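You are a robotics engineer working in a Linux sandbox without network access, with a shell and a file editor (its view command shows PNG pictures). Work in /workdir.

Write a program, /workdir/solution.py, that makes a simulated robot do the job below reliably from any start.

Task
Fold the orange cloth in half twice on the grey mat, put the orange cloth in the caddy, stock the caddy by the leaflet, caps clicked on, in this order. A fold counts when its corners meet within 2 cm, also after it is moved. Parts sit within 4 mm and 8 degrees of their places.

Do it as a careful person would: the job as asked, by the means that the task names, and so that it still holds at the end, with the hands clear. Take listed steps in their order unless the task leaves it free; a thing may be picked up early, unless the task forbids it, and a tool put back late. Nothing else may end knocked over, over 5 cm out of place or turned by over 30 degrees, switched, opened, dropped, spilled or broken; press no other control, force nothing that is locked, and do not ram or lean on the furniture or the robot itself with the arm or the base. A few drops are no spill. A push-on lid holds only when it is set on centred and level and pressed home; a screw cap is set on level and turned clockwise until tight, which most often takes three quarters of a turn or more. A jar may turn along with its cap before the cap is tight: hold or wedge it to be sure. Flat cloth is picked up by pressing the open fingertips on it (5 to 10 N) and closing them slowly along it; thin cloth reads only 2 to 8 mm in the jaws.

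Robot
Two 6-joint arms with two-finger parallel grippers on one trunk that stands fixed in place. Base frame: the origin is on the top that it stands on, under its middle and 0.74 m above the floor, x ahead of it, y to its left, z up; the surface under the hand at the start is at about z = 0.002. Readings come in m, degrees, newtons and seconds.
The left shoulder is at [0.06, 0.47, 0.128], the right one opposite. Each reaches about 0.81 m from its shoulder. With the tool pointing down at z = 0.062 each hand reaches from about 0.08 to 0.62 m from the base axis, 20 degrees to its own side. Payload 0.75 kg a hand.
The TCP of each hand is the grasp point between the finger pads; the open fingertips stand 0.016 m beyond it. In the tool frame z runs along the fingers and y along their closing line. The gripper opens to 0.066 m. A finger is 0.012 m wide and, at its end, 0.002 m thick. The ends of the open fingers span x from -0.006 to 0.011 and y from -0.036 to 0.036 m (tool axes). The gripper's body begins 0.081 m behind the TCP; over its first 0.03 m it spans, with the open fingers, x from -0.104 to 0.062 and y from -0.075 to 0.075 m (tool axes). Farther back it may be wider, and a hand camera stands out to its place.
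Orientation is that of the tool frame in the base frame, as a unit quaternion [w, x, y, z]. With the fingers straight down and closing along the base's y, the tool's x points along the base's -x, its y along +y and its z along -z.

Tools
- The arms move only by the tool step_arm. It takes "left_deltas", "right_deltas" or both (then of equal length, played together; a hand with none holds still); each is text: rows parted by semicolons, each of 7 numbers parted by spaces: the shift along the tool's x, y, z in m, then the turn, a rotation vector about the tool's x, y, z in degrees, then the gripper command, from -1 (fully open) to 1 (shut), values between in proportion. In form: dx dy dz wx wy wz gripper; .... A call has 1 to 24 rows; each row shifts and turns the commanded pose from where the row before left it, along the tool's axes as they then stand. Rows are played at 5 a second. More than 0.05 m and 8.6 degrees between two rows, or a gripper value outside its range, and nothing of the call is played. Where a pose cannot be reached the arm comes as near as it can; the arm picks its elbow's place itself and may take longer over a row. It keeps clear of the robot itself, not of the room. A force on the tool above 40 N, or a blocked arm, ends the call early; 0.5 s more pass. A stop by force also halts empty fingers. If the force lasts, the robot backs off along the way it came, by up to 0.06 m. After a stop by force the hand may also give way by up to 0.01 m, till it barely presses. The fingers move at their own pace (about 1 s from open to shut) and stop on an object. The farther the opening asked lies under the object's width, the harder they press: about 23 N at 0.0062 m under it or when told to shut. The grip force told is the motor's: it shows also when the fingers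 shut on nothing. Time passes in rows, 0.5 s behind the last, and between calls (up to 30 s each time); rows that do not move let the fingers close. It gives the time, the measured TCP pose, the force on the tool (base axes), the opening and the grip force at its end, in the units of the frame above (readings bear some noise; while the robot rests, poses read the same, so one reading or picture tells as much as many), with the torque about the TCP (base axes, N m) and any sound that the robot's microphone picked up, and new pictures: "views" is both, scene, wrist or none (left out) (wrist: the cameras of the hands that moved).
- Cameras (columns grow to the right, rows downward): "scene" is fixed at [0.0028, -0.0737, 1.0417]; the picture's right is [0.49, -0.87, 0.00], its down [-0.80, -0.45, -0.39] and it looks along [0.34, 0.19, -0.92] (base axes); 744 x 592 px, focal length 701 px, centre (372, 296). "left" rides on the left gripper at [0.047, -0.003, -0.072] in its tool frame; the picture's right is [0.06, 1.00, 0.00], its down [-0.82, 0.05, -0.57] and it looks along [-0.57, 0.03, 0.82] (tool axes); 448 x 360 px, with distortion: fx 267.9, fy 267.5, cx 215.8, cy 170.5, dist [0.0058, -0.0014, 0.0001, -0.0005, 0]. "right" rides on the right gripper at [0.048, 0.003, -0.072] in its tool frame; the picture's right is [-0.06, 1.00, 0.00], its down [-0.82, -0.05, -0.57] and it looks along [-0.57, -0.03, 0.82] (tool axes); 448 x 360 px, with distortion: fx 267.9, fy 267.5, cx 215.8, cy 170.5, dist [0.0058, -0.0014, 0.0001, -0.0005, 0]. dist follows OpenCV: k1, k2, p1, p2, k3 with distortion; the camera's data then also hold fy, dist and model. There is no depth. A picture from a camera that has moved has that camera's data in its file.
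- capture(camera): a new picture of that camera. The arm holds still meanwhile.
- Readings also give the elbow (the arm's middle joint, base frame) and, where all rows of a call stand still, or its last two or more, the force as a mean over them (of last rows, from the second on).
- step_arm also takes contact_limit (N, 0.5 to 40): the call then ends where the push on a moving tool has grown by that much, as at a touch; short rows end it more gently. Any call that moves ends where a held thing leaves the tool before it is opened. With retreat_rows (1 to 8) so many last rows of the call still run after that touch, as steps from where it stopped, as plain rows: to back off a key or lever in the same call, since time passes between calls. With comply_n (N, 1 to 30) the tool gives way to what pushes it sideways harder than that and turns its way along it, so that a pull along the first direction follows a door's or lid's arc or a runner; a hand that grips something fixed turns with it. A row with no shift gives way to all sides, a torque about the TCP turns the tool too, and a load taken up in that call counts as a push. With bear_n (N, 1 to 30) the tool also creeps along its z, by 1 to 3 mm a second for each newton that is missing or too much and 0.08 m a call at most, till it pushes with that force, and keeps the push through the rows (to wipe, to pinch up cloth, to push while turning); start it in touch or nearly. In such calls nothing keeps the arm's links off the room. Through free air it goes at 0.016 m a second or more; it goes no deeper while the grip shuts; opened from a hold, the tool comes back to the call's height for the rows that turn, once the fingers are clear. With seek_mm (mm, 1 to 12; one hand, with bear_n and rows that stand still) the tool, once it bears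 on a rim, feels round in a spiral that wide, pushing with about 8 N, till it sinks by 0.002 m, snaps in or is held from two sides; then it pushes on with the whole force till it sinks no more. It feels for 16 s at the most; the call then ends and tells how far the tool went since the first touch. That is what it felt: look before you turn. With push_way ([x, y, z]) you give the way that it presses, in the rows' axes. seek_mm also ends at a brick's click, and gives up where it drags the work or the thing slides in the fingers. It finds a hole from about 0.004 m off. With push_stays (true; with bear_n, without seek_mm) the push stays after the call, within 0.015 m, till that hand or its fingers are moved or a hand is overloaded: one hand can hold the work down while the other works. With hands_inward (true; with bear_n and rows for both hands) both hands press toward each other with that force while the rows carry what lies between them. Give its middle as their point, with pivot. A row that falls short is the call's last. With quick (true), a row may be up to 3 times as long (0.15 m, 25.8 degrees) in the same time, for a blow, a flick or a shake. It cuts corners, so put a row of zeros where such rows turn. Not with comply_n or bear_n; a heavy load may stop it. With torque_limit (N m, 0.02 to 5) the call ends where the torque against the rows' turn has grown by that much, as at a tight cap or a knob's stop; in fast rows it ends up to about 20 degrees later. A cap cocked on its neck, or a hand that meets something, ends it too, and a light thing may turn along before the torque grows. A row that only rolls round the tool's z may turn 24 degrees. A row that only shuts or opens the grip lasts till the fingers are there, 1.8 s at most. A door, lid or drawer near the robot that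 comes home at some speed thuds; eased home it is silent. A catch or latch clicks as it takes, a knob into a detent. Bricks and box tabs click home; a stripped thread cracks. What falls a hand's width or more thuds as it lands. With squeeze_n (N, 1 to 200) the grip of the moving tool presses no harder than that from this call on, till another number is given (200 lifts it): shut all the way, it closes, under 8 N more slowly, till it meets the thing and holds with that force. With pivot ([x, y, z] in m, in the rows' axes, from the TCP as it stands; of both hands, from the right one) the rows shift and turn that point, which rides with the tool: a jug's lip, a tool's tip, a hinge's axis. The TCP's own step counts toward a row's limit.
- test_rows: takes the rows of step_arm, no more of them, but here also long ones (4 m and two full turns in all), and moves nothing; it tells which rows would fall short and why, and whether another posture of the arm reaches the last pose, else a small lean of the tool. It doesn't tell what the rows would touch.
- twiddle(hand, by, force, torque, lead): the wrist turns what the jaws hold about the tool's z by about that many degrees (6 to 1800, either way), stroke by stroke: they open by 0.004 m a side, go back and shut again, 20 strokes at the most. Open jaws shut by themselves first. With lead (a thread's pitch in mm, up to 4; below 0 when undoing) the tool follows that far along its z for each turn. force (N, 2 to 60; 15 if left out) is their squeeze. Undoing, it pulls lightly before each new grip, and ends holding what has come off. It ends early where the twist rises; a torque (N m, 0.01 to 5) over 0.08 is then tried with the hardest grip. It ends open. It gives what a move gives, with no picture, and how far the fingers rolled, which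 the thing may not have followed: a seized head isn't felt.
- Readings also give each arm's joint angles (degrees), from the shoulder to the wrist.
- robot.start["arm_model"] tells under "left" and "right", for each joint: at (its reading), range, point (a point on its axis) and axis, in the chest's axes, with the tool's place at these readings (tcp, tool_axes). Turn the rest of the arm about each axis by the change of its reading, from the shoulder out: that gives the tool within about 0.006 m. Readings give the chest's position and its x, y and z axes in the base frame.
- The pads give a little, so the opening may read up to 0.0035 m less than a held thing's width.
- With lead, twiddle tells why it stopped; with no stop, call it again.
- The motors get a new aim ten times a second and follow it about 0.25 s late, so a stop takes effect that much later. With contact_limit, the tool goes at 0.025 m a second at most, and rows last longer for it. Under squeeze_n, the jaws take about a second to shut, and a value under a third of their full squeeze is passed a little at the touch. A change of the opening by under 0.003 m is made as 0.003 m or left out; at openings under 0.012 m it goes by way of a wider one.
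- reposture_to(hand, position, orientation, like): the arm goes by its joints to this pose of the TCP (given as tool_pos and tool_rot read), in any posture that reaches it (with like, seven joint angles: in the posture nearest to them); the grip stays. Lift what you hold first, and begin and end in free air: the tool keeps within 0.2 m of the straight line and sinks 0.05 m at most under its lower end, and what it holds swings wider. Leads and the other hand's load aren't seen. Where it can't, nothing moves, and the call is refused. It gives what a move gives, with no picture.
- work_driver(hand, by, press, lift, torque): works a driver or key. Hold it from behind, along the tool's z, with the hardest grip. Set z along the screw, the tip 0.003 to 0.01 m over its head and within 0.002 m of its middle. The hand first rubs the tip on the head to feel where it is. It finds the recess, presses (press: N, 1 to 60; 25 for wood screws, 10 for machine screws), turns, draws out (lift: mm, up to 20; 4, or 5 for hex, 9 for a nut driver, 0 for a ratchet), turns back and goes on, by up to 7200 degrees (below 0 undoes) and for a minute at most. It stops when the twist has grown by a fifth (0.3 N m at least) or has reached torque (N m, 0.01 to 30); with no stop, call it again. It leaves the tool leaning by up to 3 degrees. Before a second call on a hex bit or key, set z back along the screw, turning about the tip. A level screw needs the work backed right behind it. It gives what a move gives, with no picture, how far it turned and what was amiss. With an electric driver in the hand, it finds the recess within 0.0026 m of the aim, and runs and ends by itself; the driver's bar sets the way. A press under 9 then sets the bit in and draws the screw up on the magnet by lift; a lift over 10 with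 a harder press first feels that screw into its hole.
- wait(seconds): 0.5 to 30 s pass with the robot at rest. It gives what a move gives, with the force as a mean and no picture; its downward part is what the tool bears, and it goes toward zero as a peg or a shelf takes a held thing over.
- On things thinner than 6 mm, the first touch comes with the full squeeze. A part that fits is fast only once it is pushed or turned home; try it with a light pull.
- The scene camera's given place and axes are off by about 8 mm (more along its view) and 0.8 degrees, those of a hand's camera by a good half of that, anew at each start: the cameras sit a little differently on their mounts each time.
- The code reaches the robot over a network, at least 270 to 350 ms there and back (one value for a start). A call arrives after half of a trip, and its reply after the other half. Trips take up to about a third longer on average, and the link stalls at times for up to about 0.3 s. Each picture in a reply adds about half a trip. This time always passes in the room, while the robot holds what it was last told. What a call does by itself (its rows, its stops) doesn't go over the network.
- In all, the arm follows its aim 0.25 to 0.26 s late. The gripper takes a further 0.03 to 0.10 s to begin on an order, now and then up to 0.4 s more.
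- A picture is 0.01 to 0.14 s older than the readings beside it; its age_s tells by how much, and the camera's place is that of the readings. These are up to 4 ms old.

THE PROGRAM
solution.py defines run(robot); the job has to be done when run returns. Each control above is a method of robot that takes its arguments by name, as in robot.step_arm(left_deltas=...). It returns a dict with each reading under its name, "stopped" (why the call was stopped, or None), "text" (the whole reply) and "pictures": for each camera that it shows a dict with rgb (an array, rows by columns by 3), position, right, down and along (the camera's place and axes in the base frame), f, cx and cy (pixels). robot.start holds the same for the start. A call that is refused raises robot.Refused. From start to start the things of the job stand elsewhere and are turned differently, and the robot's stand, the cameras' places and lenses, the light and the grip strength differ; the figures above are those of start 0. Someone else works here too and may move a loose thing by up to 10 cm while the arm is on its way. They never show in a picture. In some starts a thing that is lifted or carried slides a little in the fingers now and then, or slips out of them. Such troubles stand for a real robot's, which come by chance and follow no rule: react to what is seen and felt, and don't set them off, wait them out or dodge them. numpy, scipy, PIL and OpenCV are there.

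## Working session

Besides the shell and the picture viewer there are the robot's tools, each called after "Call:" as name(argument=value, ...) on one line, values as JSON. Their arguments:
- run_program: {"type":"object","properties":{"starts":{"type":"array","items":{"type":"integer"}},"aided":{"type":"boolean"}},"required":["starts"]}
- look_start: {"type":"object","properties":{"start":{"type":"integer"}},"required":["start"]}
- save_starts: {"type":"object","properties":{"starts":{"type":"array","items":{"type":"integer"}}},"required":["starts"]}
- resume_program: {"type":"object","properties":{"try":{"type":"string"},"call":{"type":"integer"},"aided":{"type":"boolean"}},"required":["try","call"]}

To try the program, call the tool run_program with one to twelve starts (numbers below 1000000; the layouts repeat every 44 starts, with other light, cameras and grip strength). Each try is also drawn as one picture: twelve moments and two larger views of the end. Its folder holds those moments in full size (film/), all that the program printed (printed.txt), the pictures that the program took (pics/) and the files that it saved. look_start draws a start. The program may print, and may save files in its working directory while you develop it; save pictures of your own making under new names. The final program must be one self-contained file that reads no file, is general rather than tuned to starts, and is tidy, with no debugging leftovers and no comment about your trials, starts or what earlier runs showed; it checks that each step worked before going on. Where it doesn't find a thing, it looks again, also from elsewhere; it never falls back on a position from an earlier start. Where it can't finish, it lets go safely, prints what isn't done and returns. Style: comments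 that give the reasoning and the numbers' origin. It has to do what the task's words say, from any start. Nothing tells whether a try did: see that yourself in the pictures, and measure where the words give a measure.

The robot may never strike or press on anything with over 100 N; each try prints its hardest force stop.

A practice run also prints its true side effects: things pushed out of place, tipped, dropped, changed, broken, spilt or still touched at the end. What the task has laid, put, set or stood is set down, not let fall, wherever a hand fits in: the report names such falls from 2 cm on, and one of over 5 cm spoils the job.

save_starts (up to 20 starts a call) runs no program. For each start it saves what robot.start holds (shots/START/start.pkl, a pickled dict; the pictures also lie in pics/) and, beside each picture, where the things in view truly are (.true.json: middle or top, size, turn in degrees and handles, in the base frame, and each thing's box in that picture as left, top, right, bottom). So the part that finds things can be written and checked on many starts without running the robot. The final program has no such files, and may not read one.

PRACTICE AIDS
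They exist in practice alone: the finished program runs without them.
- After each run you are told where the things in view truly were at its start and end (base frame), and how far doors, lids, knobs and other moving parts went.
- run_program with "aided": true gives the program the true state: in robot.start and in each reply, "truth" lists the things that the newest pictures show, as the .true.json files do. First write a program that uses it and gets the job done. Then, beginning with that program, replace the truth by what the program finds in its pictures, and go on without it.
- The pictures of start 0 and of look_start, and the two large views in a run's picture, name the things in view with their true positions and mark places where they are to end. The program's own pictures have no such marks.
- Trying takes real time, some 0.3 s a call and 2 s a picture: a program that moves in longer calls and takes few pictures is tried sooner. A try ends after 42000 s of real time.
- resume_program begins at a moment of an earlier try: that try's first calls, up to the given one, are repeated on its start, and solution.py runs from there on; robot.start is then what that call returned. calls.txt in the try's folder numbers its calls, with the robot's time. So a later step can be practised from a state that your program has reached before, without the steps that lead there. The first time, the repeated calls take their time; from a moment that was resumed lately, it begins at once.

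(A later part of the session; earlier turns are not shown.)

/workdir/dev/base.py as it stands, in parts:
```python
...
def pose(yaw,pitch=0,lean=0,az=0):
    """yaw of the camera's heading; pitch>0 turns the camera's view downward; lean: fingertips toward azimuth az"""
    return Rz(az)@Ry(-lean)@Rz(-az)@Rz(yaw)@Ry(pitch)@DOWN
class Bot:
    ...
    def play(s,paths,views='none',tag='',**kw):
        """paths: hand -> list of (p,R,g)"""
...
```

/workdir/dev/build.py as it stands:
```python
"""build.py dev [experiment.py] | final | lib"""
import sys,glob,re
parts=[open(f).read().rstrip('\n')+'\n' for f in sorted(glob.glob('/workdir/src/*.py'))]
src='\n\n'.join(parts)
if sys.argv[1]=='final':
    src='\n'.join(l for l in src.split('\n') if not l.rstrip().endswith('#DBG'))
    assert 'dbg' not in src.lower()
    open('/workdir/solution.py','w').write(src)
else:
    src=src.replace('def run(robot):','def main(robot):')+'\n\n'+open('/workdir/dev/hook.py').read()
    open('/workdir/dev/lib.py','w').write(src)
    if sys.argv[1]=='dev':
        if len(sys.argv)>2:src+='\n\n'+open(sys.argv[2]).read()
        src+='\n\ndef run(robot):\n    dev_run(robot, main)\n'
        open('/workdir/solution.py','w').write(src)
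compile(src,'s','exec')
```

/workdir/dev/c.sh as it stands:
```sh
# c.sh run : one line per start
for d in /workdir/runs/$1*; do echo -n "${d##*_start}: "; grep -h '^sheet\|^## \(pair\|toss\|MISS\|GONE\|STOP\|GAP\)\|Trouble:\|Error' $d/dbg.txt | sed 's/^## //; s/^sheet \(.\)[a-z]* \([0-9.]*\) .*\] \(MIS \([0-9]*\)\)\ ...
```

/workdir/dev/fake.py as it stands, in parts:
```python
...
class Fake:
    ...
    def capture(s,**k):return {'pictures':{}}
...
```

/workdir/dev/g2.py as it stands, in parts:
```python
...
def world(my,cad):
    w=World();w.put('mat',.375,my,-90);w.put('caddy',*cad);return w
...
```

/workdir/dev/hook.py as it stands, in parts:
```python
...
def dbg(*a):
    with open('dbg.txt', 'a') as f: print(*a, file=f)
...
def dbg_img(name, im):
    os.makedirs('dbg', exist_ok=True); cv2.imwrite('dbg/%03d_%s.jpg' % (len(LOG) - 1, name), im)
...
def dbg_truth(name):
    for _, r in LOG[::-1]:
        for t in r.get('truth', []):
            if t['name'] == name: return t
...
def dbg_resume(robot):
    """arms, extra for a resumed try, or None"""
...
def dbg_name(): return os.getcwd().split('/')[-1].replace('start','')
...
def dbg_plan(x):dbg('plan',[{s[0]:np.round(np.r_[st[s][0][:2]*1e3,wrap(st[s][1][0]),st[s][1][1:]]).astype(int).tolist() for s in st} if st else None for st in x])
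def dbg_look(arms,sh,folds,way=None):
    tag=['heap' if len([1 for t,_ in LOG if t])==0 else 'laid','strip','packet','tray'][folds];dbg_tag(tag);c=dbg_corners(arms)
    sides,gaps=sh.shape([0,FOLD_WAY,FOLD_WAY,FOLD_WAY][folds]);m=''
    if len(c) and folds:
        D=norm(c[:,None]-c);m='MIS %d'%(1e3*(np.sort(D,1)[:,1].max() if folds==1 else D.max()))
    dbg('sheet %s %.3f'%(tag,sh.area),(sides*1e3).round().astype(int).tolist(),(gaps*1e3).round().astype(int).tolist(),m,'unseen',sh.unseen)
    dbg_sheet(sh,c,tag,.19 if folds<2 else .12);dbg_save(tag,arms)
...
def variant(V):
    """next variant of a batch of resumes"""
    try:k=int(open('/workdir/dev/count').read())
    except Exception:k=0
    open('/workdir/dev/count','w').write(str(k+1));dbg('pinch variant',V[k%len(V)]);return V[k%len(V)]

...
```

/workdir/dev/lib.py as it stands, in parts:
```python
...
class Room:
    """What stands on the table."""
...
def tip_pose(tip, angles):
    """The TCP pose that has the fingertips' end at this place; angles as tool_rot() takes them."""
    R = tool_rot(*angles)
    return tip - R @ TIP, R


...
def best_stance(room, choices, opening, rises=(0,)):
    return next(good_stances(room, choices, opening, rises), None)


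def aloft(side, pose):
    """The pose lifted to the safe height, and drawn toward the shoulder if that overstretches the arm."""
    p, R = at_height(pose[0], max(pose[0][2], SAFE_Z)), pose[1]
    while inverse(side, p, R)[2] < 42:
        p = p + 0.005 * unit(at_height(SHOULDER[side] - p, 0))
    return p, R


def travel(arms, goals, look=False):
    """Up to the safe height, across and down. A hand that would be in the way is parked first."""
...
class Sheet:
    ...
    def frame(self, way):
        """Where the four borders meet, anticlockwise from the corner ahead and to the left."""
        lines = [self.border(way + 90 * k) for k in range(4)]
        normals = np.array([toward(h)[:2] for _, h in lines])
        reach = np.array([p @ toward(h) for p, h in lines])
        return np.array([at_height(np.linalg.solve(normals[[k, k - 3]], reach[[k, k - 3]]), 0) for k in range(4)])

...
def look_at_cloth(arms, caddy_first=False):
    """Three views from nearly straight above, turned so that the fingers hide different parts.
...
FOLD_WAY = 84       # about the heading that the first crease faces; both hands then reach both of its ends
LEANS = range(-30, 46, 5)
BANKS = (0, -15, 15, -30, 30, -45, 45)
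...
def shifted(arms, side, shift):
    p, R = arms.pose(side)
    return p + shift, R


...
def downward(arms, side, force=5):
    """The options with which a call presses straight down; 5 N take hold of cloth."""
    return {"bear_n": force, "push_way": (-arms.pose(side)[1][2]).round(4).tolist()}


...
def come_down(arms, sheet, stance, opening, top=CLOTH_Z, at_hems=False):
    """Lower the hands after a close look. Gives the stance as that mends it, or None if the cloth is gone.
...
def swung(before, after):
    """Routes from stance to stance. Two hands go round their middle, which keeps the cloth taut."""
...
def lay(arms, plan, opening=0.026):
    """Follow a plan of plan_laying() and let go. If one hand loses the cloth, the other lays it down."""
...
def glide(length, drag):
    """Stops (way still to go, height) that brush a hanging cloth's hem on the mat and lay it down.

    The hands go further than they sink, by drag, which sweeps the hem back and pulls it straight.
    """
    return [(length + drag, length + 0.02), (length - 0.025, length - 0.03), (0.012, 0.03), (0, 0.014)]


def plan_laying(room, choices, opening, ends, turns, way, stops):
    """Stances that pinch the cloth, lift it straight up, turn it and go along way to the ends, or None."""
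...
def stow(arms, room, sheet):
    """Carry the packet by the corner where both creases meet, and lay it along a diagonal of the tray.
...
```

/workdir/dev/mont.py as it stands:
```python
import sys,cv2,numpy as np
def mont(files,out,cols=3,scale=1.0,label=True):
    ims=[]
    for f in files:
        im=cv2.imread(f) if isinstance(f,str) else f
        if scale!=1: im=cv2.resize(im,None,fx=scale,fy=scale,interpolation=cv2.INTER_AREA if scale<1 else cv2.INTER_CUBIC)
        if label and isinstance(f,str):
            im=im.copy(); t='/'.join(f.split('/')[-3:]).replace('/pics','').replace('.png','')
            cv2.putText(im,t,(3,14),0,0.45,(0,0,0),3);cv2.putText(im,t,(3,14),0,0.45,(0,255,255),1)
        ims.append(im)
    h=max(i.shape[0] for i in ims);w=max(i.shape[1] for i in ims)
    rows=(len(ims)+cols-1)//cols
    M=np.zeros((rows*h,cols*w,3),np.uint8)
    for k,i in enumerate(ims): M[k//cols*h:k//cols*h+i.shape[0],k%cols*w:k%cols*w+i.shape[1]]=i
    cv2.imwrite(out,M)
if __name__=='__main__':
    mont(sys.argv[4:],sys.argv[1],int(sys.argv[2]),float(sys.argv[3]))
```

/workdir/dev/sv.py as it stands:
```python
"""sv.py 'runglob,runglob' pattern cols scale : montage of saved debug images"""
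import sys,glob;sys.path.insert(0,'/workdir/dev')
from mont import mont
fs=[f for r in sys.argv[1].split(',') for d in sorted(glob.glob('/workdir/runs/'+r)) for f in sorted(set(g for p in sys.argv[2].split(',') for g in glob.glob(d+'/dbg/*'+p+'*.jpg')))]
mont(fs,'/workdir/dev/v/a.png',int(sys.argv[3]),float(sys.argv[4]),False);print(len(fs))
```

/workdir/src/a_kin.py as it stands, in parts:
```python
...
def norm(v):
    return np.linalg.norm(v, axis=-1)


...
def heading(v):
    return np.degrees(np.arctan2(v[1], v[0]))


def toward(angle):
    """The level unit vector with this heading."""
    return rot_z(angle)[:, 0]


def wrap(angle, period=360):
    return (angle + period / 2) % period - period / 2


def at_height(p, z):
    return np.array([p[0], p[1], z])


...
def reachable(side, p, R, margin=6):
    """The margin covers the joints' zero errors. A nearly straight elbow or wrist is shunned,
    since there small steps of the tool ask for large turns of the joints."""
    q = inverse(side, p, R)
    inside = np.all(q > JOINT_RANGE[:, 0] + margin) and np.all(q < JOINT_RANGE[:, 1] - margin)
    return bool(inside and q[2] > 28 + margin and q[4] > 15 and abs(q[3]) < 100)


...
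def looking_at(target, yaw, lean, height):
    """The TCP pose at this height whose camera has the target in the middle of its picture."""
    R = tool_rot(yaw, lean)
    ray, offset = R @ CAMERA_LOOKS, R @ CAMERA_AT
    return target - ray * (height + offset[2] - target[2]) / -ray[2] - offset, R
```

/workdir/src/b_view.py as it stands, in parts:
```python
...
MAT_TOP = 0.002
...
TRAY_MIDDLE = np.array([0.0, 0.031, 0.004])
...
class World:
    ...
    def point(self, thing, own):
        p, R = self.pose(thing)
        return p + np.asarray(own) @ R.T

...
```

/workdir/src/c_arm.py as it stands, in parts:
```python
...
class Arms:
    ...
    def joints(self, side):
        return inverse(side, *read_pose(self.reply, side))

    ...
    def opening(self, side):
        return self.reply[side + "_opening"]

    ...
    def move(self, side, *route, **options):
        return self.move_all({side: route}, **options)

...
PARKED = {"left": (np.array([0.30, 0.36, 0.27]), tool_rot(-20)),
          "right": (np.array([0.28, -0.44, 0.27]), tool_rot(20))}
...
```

Call:
run_program(starts=[0,14,2,10,16,5,3,9], aided=true)

```text
start 0: the program ran to its end; ended at 555 s after 188 calls; force stops 0; side effects: none; picture: runs/106_start0/film.png
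truly, at the start (base frame, m): orange cloth middle [0.381, -0.173, 0.019], its own corners [[0.276, -0.209, 0.003], [0.348, -0.218, 0.003], [0.462, -0.253, 0.005], [0.412, -0.032, 0.004]], 42% lying open; grey mat top [0.375, -0.195, 0.002], turned -90.0 degrees; caddy top [0.446, 0.15, 0.004], turned -90.0 degrees; white spray bottle middle [0.246, 0.084, 0.048], turned -31.0 degrees; red air blower middle [0.496, 0.309, 0.059], turned -15.0 degrees; yellow swab tube middle [0.184, 0.092, 0.039], turned -4.0 degrees; green putty pot middle [0.306, 0.296, 0.022], turned 154.0 degrees; blue bottle cap middle [0.372, 0.416, 0.015], turned -125.0 degrees; black tube cap middle [0.277, 0.429, 0.009], turned 158.0 degrees; green pot lid middle [0.203, 0.375, 0.008], turned 68.0 degrees; teal cleaning caddy middle [0.415, 0.15, 0.017], turned -90.0 degrees; leaflet middle [0.644, 0.235, 0.133], turned -90.0 degrees
truly, at the end (base frame, m): orange cloth middle [0.448, 0.156, 0.013], its own corners [[0.358, 0.115, 0.005], [0.371, 0.102, 0.009], [0.446, 0.083, 0.007], [0.363, 0.124, 0.005]], 25% lying open; grey mat top [0.375, -0.195, 0.002], turned -90.0 degrees; caddy top [0.446, 0.15, 0.004], turned -90.0 degrees; white spray bottle middle [0.246, 0.084, 0.048], turned -31.0 degrees; red air blower middle [0.496, 0.309, 0.059], turned -15.0 degrees; yellow swab tube middle [0.184, 0.092, 0.039], turned -4.0 degrees; green putty pot middle [0.306, 0.296, 0.022], turned 154.0 degrees; blue bottle cap middle [0.372, 0.416, 0.015], turned -125.0 degrees; black tube cap middle [0.277, 0.429, 0.009], turned 158.0 degrees; green pot lid middle [0.203, 0.375, 0.008], turned 68.0 degrees; leaflet middle [0.644, 0.235, 0.133], turned -90.0 degrees; teal cleaning caddy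 middle [0.415, 0.15, 0.017], turned -90.0 degrees; yellow data lead middle [0.33, -0.503, 0.002]; red data lead middle [0.233, -0.503, 0.002]; yellow data plug middle [0.306, -0.595, 0.004], turned 90.0 degrees; blue data lead middle [0.427, -0.503, 0.002]

start 14: the program ran to its end; ended at 449 s after 153 calls; force stops 0; side effects: none; picture: runs/106_start14/film.png
truly, at the start (base frame, m): orange cloth middle [0.43, -0.206, 0.019], its own corners [[0.321, -0.177, 0.003], [0.379, -0.245, 0.003], [0.508, -0.305, 0.003], [0.496, -0.087, 0.004]], 39% lying open; grey mat top [0.375, -0.145, 0.002], turned -90.0 degrees; caddy top [0.391, 0.095, 0.006], turned 175.0 degrees; white spray bottle middle [0.225, 0.374, 0.048], turned 158.0 degrees; red air blower middle [0.207, 0.256, 0.059], turned -168.0 degrees; yellow swab tube middle [0.145, 0.233, 0.039], turned -52.0 degrees; green putty pot middle [0.122, 0.07, 0.022], turned -161.0 degrees; blue bottle cap middle [0.506, 0.376, 0.015], turned -136.0 degrees; black tube cap middle [0.437, 0.395, 0.009], turned -132.0 degrees; green pot lid middle [0.277, 0.302, 0.008], turned -104.0 degrees; teal cleaning caddy middle [0.394, 0.126, 0.018], turned 175.0 degrees; leaflet middle [0.644, 0.285, 0.133], turned -90.0 degrees
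truly, at the end (base frame, m): orange cloth middle [0.27, -0.129, 0.007], its own corners [[0.21, -0.189, 0.004], [0.191, -0.186, 0.011], [0.204, -0.19, 0.011], [0.209, -0.188, 0.003]], 27% lying open; grey mat top [0.375, -0.145, 0.002], turned -90.0 degrees; caddy top [0.391, 0.095, 0.006], turned 175.0 degrees; white spray bottle middle [0.225, 0.374, 0.048], turned 158.0 degrees; red air blower middle [0.207, 0.256, 0.059], turned -168.0 degrees; yellow swab tube middle [0.145, 0.233, 0.039], turned -52.0 degrees; green putty pot middle [0.122, 0.07, 0.022], turned -161.0 degrees; blue bottle cap middle [0.506, 0.376, 0.015], turned -136.0 degrees; black tube cap middle [0.437, 0.395, 0.009], turned -132.0 degrees; green pot lid middle [0.277, 0.302, 0.008], turned -104.0 degrees; teal cleaning caddy middle [0.394, 0.126, 0.018], turned 175.0 degrees; red data lead middle [0.233, -0.453, 0.002]; blue data lead middle [0.427, -0.453, 0.002]; leaflet middle [0.644, 0.285, 0.133], turned -90.0 degrees; yellow data plug middle [0.306, -0.545, 0.004], turned 90.0 degrees
<run_path>.Trouble: the cloth is not folded and in the caddy

start 2: the program ran to its end; ended at 575 s after 196 calls; force stops 0; side effects: none; picture: runs/106_start2/film.png
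truly, at the start (base frame, m): orange cloth middle [0.379, -0.15, 0.021], its own corners [[0.29, -0.101, 0.022], [0.33, -0.17, 0.003], [0.401, -0.257, 0.003], [0.48, -0.06, 0.021]], 28% lying open; grey mat top [0.375, -0.145, 0.002], turned -90.0 degrees; caddy top [0.424, 0.152, 0.005], turned -180.0 degrees; white spray bottle middle [0.282, 0.415, 0.048], turned -4.0 degrees; red air blower middle [0.268, 0.318, 0.059], turned -8.0 degrees; yellow swab tube middle [0.219, 0.145, 0.039], turned -26.0 degrees; green putty pot middle [0.115, 0.179, 0.022], turned -58.0 degrees; blue bottle cap middle [0.449, 0.357, 0.015], turned -175.0 degrees; black tube cap middle [0.487, 0.46, 0.009], turned 41.0 degrees; green pot lid middle [0.197, 0.28, 0.008], turned 8.0 degrees; teal cleaning caddy middle [0.424, 0.183, 0.018], turned -180.0 degrees; leaflet middle [0.643, 0.285, 0.133], turned -90.0 degrees
truly, at the end (base frame, m): orange cloth middle [0.276, -0.046, 0.01], its own corners [[0.207, -0.099, 0.004], [0.228, -0.1, 0.014], [0.198, -0.11, 0.004], [0.21, -0.102, 0.005]], 26% lying open; caddy top [0.424, 0.152, 0.005], turned -180.0 degrees; white spray bottle middle [0.282, 0.415, 0.048], turned -4.0 degrees; red air blower middle [0.268, 0.318, 0.059], turned -8.0 degrees; yellow swab tube middle [0.219, 0.145, 0.039], turned -26.0 degrees; green putty pot middle [0.115, 0.179, 0.022], turned -58.0 degrees; blue bottle cap middle [0.449, 0.357, 0.015], turned -175.0 degrees; black tube cap middle [0.487, 0.46, 0.009], turned 41.0 degrees; green pot lid middle [0.197, 0.28, 0.008], turned 8.0 degrees; teal cleaning caddy middle [0.424, 0.183, 0.018], turned -180.0 degrees; red data lead middle [0.233, -0.453, 0.002]; yellow data lead middle [0.33,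 -0.453, 0.002]; leaflet middle [0.643, 0.285, 0.133], turned -90.0 degrees; blue data lead middle [0.427, -0.453, 0.002]
<run_path>.Trouble: the cloth is not folded and in the caddy

start 10: the program ran to its end; ended at 469 s after 163 calls; force stops 0; side effects: none; picture: runs/106_start10/film.png
truly, at the start (base frame, m): orange cloth middle [0.404, -0.106, 0.019], its own corners [[0.293, -0.09, 0.003], [0.357, -0.139, 0.003], [0.496, -0.185, 0.005], [0.439, 0.023, 0.004]], 40% lying open; grey mat top [0.375, -0.145, 0.002], turned -90.0 degrees; caddy top [0.446, 0.2, 0.004], turned -90.0 degrees; white spray bottle middle [0.247, 0.122, 0.048], turned -156.0 degrees; red air blower middle [0.387, 0.364, 0.059], turned 163.0 degrees; yellow swab tube middle [0.295, 0.338, 0.039], turned 134.0 degrees; green putty pot middle [0.183, 0.157, 0.022], turned 73.0 degrees; blue bottle cap middle [0.509, 0.375, 0.015], turned 149.0 degrees; black tube cap middle [0.501, 0.456, 0.009], turned 145.0 degrees; green pot lid middle [0.12, 0.289, 0.008], turned -73.0 degrees; teal cleaning caddy middle [0.415, 0.2, 0.017], turned -90.0 degrees; leaflet middle [0.644, 0.285, 0.133], turned -90.0 degrees
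truly, at the end (base frame, m): orange cloth middle [0.437, 0.199, 0.01], its own corners [[0.359, 0.146, 0.005], [0.357, 0.148, 0.007], [0.36, 0.148, 0.014], [0.377, 0.131, 0.005]], 26% lying open; grey mat top [0.375, -0.145, 0.002], turned -90.0 degrees; caddy top [0.446, 0.2, 0.004], turned -90.0 degrees; white spray bottle middle [0.247, 0.122, 0.048], turned -156.0 degrees; red air blower middle [0.387, 0.364, 0.059], turned 163.0 degrees; yellow swab tube middle [0.295, 0.338, 0.039], turned 134.0 degrees; green putty pot middle [0.183, 0.157, 0.022], turned 73.0 degrees; blue bottle cap middle [0.509, 0.375, 0.015], turned 149.0 degrees; black tube cap middle [0.501, 0.456, 0.009], turned 145.0 degrees; green pot lid middle [0.12, 0.289, 0.008], turned -73.0 degrees; leaflet middle [0.644, 0.285, 0.133], turned -90.0 degrees; teal cleaning caddy middle [0.415, 0.2, 0.017], turned -90.0 degrees; red data lead middle [0.233, -0.453, 0.002]; yellow data lead middle [0.33, -0.453, 0.002]; red data plug middle [0.257, -0.545, 0.004], turned 90.0 degrees; yellow data plug middle [0.306, -0.545, 0.004], turned 90.0 degrees

start 16: the program ran to its end; ended at 442 s after 150 calls; force stops 0; side effects: none; picture: runs/106_start16/film.png
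truly, at the start (base frame, m): orange cloth middle [0.408, -0.164, 0.02], its own corners [[0.301, -0.169, 0.004], [0.377, -0.2, 0.003], [0.516, -0.221, 0.005], [0.405, -0.029, 0.004]], 39% lying open; grey mat top [0.375, -0.195, 0.002], turned -90.0 degrees; caddy top [0.446, 0.15, 0.004], turned -90.0 degrees; white spray bottle middle [0.178, 0.119, 0.048], turned -115.0 degrees; red air blower middle [0.194, 0.211, 0.059], turned 159.0 degrees; yellow swab tube middle [0.373, 0.363, 0.039], turned 39.0 degrees; green putty pot middle [0.124, -0.024, 0.022], turned -55.0 degrees; blue bottle cap middle [0.482, 0.393, 0.015], turned 54.0 degrees; black tube cap middle [0.297, 0.325, 0.009], turned -130.0 degrees; green pot lid middle [0.182, 0.293, 0.008], turned -73.0 degrees; teal cleaning caddy middle [0.415, 0.15, 0.017], turned -90.0 degrees; leaflet middle [0.644, 0.235, 0.133], turned -90.0 degrees
truly, at the end (base frame, m): orange cloth middle [0.441, 0.144, 0.01], its own corners [[0.364, 0.081, 0.009], [0.377, 0.078, 0.007], [0.374, 0.084, 0.005], [0.373, 0.085, 0.007]], 25% lying open; grey mat top [0.375, -0.195, 0.002], turned -90.0 degrees; caddy top [0.446, 0.15, 0.004], turned -90.0 degrees; white spray bottle middle [0.178, 0.119, 0.048], turned -115.0 degrees; red air blower middle [0.194, 0.211, 0.059], turned 159.0 degrees; yellow swab tube middle [0.373, 0.363, 0.039], turned 39.0 degrees; green putty pot middle [0.124, -0.024, 0.022], turned -55.0 degrees; blue bottle cap middle [0.482, 0.393, 0.015], turned 54.0 degrees; black tube cap middle [0.297, 0.325, 0.009], turned -130.0 degrees; green pot lid middle [0.182, 0.293, 0.008], turned -73.0 degrees; leaflet middle [0.644, 0.235, 0.133], turned -90.0 degrees; teal cleaning caddy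 middle [0.415, 0.15, 0.017], turned -90.0 degrees; yellow data lead middle [0.33, -0.503, 0.002]; red data lead middle [0.233, -0.503, 0.002]; yellow data plug middle [0.306, -0.595, 0.004], turned 90.0 degrees; blue data lead middle [0.427, -0.503, 0.002]

start 5: the program ran to its end; ended at 442 s after 163 calls; force stops 0; side effects: none; picture: runs/106_start5/film.png
truly, at the start (base frame, m): orange cloth middle [0.409, -0.186, 0.019], its own corners [[0.304, -0.223, 0.003], [0.385, -0.245, 0.003], [0.477, -0.261, 0.003], [0.405, -0.045, 0.004]], 36% lying open; grey mat top [0.375, -0.195, 0.002], turned -90.0 degrees; caddy top [0.446, 0.15, 0.004], turned -90.0 degrees; white spray bottle middle [0.244, 0.242, 0.048], turned 36.0 degrees; red air blower middle [0.126, 0.255, 0.059], turned 9.0 degrees; yellow swab tube middle [0.368, 0.372, 0.039], turned 106.0 degrees; green putty pot middle [0.124, -0.021, 0.022], turned -134.0 degrees; blue bottle cap middle [0.388, 0.309, 0.015], turned 91.0 degrees; black tube cap middle [0.239, 0.339, 0.009], turned 135.0 degrees; green pot lid middle [0.335, 0.313, 0.008], turned 176.0 degrees; teal cleaning caddy middle [0.415, 0.15, 0.017], turned -90.0 degrees; leaflet middle [0.644, 0.235, 0.133], turned -90.0 degrees
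truly, at the end (base frame, m): orange cloth middle [0.453, 0.146, 0.01], its own corners [[0.373, 0.088, 0.01], [0.389, 0.083, 0.013], [0.389, 0.079, 0.005], [0.394, 0.078, 0.008]], 26% lying open; grey mat top [0.375, -0.195, 0.002], turned -90.0 degrees; caddy top [0.446, 0.15, 0.004], turned -90.0 degrees; white spray bottle middle [0.244, 0.242, 0.048], turned 36.0 degrees; red air blower middle [0.126, 0.255, 0.059], turned 9.0 degrees; yellow swab tube middle [0.368, 0.372, 0.039], turned 106.0 degrees; green putty pot middle [0.117, -0.021, 0.022], turned -135.0 degrees; blue bottle cap middle [0.388, 0.309, 0.015], turned 91.0 degrees; black tube cap middle [0.239, 0.339, 0.009], turned 135.0 degrees; green pot lid middle [0.335, 0.313, 0.008], turned 176.0 degrees; leaflet middle [0.644, 0.235, 0.133], turned -90.0 degrees; teal cleaning caddy middle [0.415, 0.15, 0.017], turned -90.0 degrees; yellow data lead middle [0.33, -0.503, 0.002]; red data lead middle [0.233, -0.503, 0.002]; blue data lead middle [0.427, -0.503, 0.002]; yellow data plug middle [0.306, -0.595, 0.004], turned 90.0 degrees

start 3: the program ran to its end; ended at 388 s after 138 calls; force stops 0; side effects: none; picture: runs/106_start3/film.png
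truly, at the start (base frame, m): orange cloth middle [0.403, -0.126, 0.019], its own corners [[0.294, -0.099, 0.003], [0.356, -0.157, 0.003], [0.468, -0.224, 0.005], [0.468, -0.012, 0.004]], 37% lying open; grey mat top [0.375, -0.145, 0.002], turned -90.0 degrees; caddy top [0.446, 0.2, 0.004], turned -90.0 degrees; white spray bottle middle [0.4, 0.433, 0.048], turned 146.0 degrees; red air blower middle [0.142, 0.165, 0.059], turned -32.0 degrees; yellow swab tube middle [0.227, 0.153, 0.039], turned -153.0 degrees; green putty pot middle [0.025, 0.302, 0.022], turned -145.0 degrees; blue bottle cap middle [0.314, 0.337, 0.015], turned 52.0 degrees; black tube cap middle [0.206, 0.402, 0.009], turned -45.0 degrees; green pot lid middle [0.246, 0.295, 0.008], turned -62.0 degrees; teal cleaning caddy middle [0.415, 0.2, 0.017], turned -90.0 degrees; leaflet middle [0.644, 0.285, 0.133], turned -90.0 degrees
truly, at the end (base frame, m): orange cloth middle [0.446, 0.183, 0.01], its own corners [[0.398, 0.107, 0.006], [0.381, 0.119, 0.013], [0.379, 0.119, 0.018], [0.41, 0.106, 0.005]], 27% lying open; grey mat top [0.375, -0.145, 0.002], turned -90.0 degrees; caddy top [0.446, 0.2, 0.004], turned -90.0 degrees; white spray bottle middle [0.4, 0.433, 0.048], turned 146.0 degrees; red air blower middle [0.142, 0.165, 0.059], turned -32.0 degrees; yellow swab tube middle [0.227, 0.153, 0.039], turned -153.0 degrees; green putty pot middle [0.025, 0.302, 0.022], turned -145.0 degrees; blue bottle cap middle [0.314, 0.337, 0.015], turned 52.0 degrees; black tube cap middle [0.206, 0.402, 0.009], turned -45.0 degrees; green pot lid middle [0.246, 0.295, 0.008], turned -62.0 degrees; leaflet middle [0.644, 0.285, 0.133], turned -90.0 degrees; teal cleaning caddy middle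 [0.415, 0.2, 0.017], turned -90.0 degrees; red data lead middle [0.233, -0.453, 0.002]; yellow data lead middle [0.33, -0.453, 0.002]; red data plug middle [0.257, -0.545, 0.004], turned 90.0 degrees; yellow data plug middle [0.306, -0.545, 0.004], turned 90.0 degrees

start 9: the program ran to its end; ended at 609 s after 203 calls; force stops 0; side effects: none; picture: runs/106_start9/film.png
truly, at the start (base frame, m): orange cloth middle [0.41, -0.216, 0.02], its own corners [[0.303, -0.185, 0.003], [0.367, -0.243, 0.003], [0.485, -0.309, 0.005], [0.464, -0.093, 0.004]], 38% lying open; grey mat top [0.375, -0.145, 0.002], turned -90.0 degrees; caddy top [0.446, 0.2, 0.004], turned -90.0 degrees; white spray bottle middle [0.407, 0.355, 0.048], turned -136.0 degrees; red air blower middle [0.173, 0.272, 0.059], turned 99.0 degrees; yellow swab tube middle [0.353, 0.356, 0.039], turned -154.0 degrees; green putty pot middle [0.201, 0.131, 0.022], turned -79.0 degrees; blue bottle cap middle [0.465, 0.422, 0.015], turned 58.0 degrees; black tube cap middle [0.233, 0.351, 0.009], turned -37.0 degrees; green pot lid middle [0.399, 0.429, 0.008], turned 110.0 degrees; teal cleaning caddy middle [0.415, 0.2, 0.017], turned -90.0 degrees; leaflet middle [0.65, 0.283, 0.133], turned -90.0 degrees
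truly, at the end (base frame, m): orange cloth middle [0.441, 0.184, 0.01], its own corners [[0.378, 0.121, 0.021], [0.391, 0.107, 0.01], [0.379, 0.119, 0.006], [0.369, 0.121, 0.013]], 26% lying open; caddy top [0.446, 0.2, 0.004], turned -90.0 degrees; white spray bottle middle [0.407, 0.355, 0.048], turned -136.0 degrees; red air blower middle [0.173, 0.272, 0.059], turned 99.0 degrees; yellow swab tube middle [0.353, 0.356, 0.039], turned -154.0 degrees; green putty pot middle [0.201, 0.131, 0.022], turned -79.0 degrees; blue bottle cap middle [0.465, 0.422, 0.015], turned 58.0 degrees; black tube cap middle [0.233, 0.351, 0.009], turned -37.0 degrees; green pot lid middle [0.399, 0.429, 0.008], turned 110.0 degrees; leaflet middle [0.65, 0.283, 0.133], turned -90.0 degrees; teal cleaning caddy middle [0.415, 0.2, 0.017], turned -90.0 degrees; red data lead middle [0.233, -0.453, 0.002]; yellow data lead middle [0.33, -0.453, 0.002]; red data plug middle [0.257, -0.545, 0.004], turned 90.0 degrees; yellow data plug middle [0.306, -0.545, 0.004], turned 90.0 degrees; red data plug middle [0.209, -0.545, 0.004], turned 90.0 degrees
```

```bash
cd /workdir; bash dev/c.sh 106 | cut -c1-250; python dev/s1.py 106 106 | sed 's/, / /g'; for d in runs/106*; do echo "== ${d##*/}"; awk '/^rel start/{p=1} p' $d/dbg.txt | grep "^rel\|^pinch" | grep -v "rel down" | head -6 | sed 's/, / /g; s/^rel //' | awk '/^pinch/{printf "%s | ", $0; next}{print}'; done
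```

```text
0: l.433 P149b 3-0 l.846 P137b 3-0~ l.914 l.943 l.978 l.997 s.527(14) p.275(20) t.243(93) 
10: l.402 P158f 3-2 l.918 l.992 l.989 l1.018 s.534(14) p.273(25) t.259(26) 
14: l.404 P176f 3-2 l.948 l1.011 l1.004 l1.016 s.535(6) p.279(20) t.274(20) <run_path>.Trouble: the cloth is not folded and in the caddy 
16: l.406 P169b 3-0 l.971 l.986 l1.013 s.536(7) p.274(12) t.253(13) 
2: l.292 P210b 0-2 l.449 P172f 0-1 l.937 l1.014 l.992 l1.024 s.537(8) p.512(279) p.511(278) p.270(33) <run_path>.Trouble: the cloth is not folded and in the caddy 
3: l.385 P174f 3-2 l.942 l1.015 s.533(10) p.239(68) t.260(36) 
5: l.374 P119b 3-0 l.940 l.977 l.997 s.539(10) p.281(19) t.249(23) 
9: l.393 P209b 0-2 l.442 P159f 0~-1 GONE l.441 toss right l.505 P142f 1-0 l.908 l.999 l.988 l1.004 s.526(8) p.265(11) t.259(26) 
106_0 way 83 out L,R  -3   9 along   6  -4 dz   2  10 [0 0] [-5 -15] [0.002 0.002] 0.527 [140 286 143 284] [2 3 5 1] MIS 14 
106_10 way 84 out L,R   3  11 along  -3  -6 dz   1   7 [15 0] [-25 -15] [0.0022 0.0024] 0.534 [141 285 149 279] [4 4 5 0] MIS 14 
106_14 way 84 out L,R   1   6 along  -2  -0 dz   2  -1 [10 -15] [-10 0] [0.0022 0.0024] 0.535 [142 285 146 283] [1 3 7 0] MIS 6 
106_16 way 83 out L,R   4   3 along   5   6 dz   1   2 [0 0] [-5 -15] [0.0023 0.0023] 0.536 [141 287 145 285] [4 6 4 2] MIS 7 
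106_2 way 84 out L,R   2   5 along   3   2 dz   1   7 [0 -15] [-10 -15] [0.0022 0.0023] 0.537 [142 282 147 285] [3 6 2 3] MIS 8 
106_3 way 84 out L,R   4   2 along  -6 -10 dz   6  -1 [15 0] [-25 -15] [0.0022 0.0022] 0.533 [142 285 148 280] [2 3 13 1] MIS 10 
106_5 way 84 out L,R   4   0 along   9   9 dz   1   1 [0 0] [-5 -15] [0.0025 0.0022] 0.539 [138 293 148 285] [3 6 8 2] MIS 10 
106_9 way 84 out L,R  -3   7 along  -0  -4 dz   3  -2 [15 -15] [-20 -15] [0.002 0.002] 0.526 [137 284 147 282] [1 4 7 1] MIS 8 
[ 1.6  5.5  1.7 -0.9  2.1  2.9] [2.7 3.4 4.8 6.  1.6 4.2]
== 106_start0
start [[5 135 14] [-4 139 4] [4 -139 3] [2 -133 5]]
pinch 0.002 0.0024 | shut [[8 123 20] [-1 135 8] [2 -138 3] [-1 -132 5]]
pinch [0.002 0.0024] 0.0187 | laid [[4 -136 3] [10 -120 14] [2 -138 3] [0 -132 5]]
patted [[7 -138 3] [10 -121 10] [2 -138 3] [0 -132 5]]
== 106_start10
start [[7 133 14] [-3 140 7] [3 -140 3] [7 -142 4]]
pinch 0.0024 0.0024 | shut [[8 127 15] [0 134 11] [3 -140 3] [8 -141 4]]
pinch [0.0026 0.0024] 0.0204 | laid [[4 -144 6] [9 -119 15] [3 -140 3] [7 -141 5]]
patted [[5 -144 6] [9 -120 15] [3 -140 3] [7 -141 5]]
== 106_start14
start [[4 138 3] [-2 138 4] [2 -138 3] [3 -140 5]]
pinch 0.0019 0.0024 | shut [[1 134 14] [-10 136 12] [-2 -137 4] [-1 -135 5]]
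pinch [0.0019 0.0024] 0.0183 | laid [[-2 -155 11] [0 -139 11] [-2 -137 3] [-1 -135 4]]
patted [[-3 -155 11] [0 -141 11] [-2 -137 3] [-1 -135 4]]
== 106_start16
start [[2 145 10] [-1 139 8] [1 -139 3] [6 -134 4]]
pinch 0.002 0.0027 | shut [[5 133 20] [3 131 12] [1 -137 3] [5 -132 4]]
pinch [0.002 0.0027] 0.0195 | laid [[5 -144 6] [5 -132 9] [1 -137 3] [5 -132 5]]
patted [[6 -144 4] [8 -132 7] [1 -137 3] [5 -132 4]]
== 106_start2
start [[2 140 10] [-3 138 3] [3 -138 3] [5 -135 4]]
start [[-1 143 11] [-1 136 3] [1 -136 4] [3 -133 5]]
start [[1 142 11] [-2 136 3] [2 -136 4] [4 -133 6]]
pinch 0.0016 0.0024 | shut [[11 135 8] [-1 130 7] [-2 -137 4] [0 -134 6]]
pinch [0.0016 0.0025] 0.0204 | == 106_start3
start [[-2 127 5] [-4 137 6] [4 -137 3] [7 -143 9]]
pinch 0.0022 0.0025 | shut [[-1 125 13] [-7 132 11] [4 -137 3] [6 -142 9]]
pinch [0.0022 0.0025] 0.0194 | laid [[-3 -97 23] [-14 -100 53] [4 -138 3] [6 -142 9]]
patted [[-3 -98 23] [-15 -95 53] [4 -138 3] [5 -142 7]]
== 106_start5
start [[1 148 4] [1 139 3] [-1 -139 3] [4 -130 4]]
pinch 0.002 0.0025 | shut [[7 141 16] [2 136 9] [1 -135 3] [4 -126 5]]
pinch [0.002 0.0025] 0.0191 | laid [[2 -143 12] [1 -132 16] [1 -135 3] [5 -126 5]]
patted [[2 -145 8] [3 -134 10] [1 -135 3] [5 -126 6]]
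== 106_start9
start [[5 135 4] [-2 139 6] [2 -139 3] [-1 -140 6]]
pinch 0.002 0.0024 | shut [[5 130 19] [2 134 12] [2 -138 4] [-2 -138 6]]
pinch [0.002 0.0024] 0.019 | laid [[2 -140 12] [1 -134 23] [2 -138 3] [-2 -140 5]]
patted [[2 -141 8] [4 -136 14] [2 -138 3] [-2 -141 6]]
```

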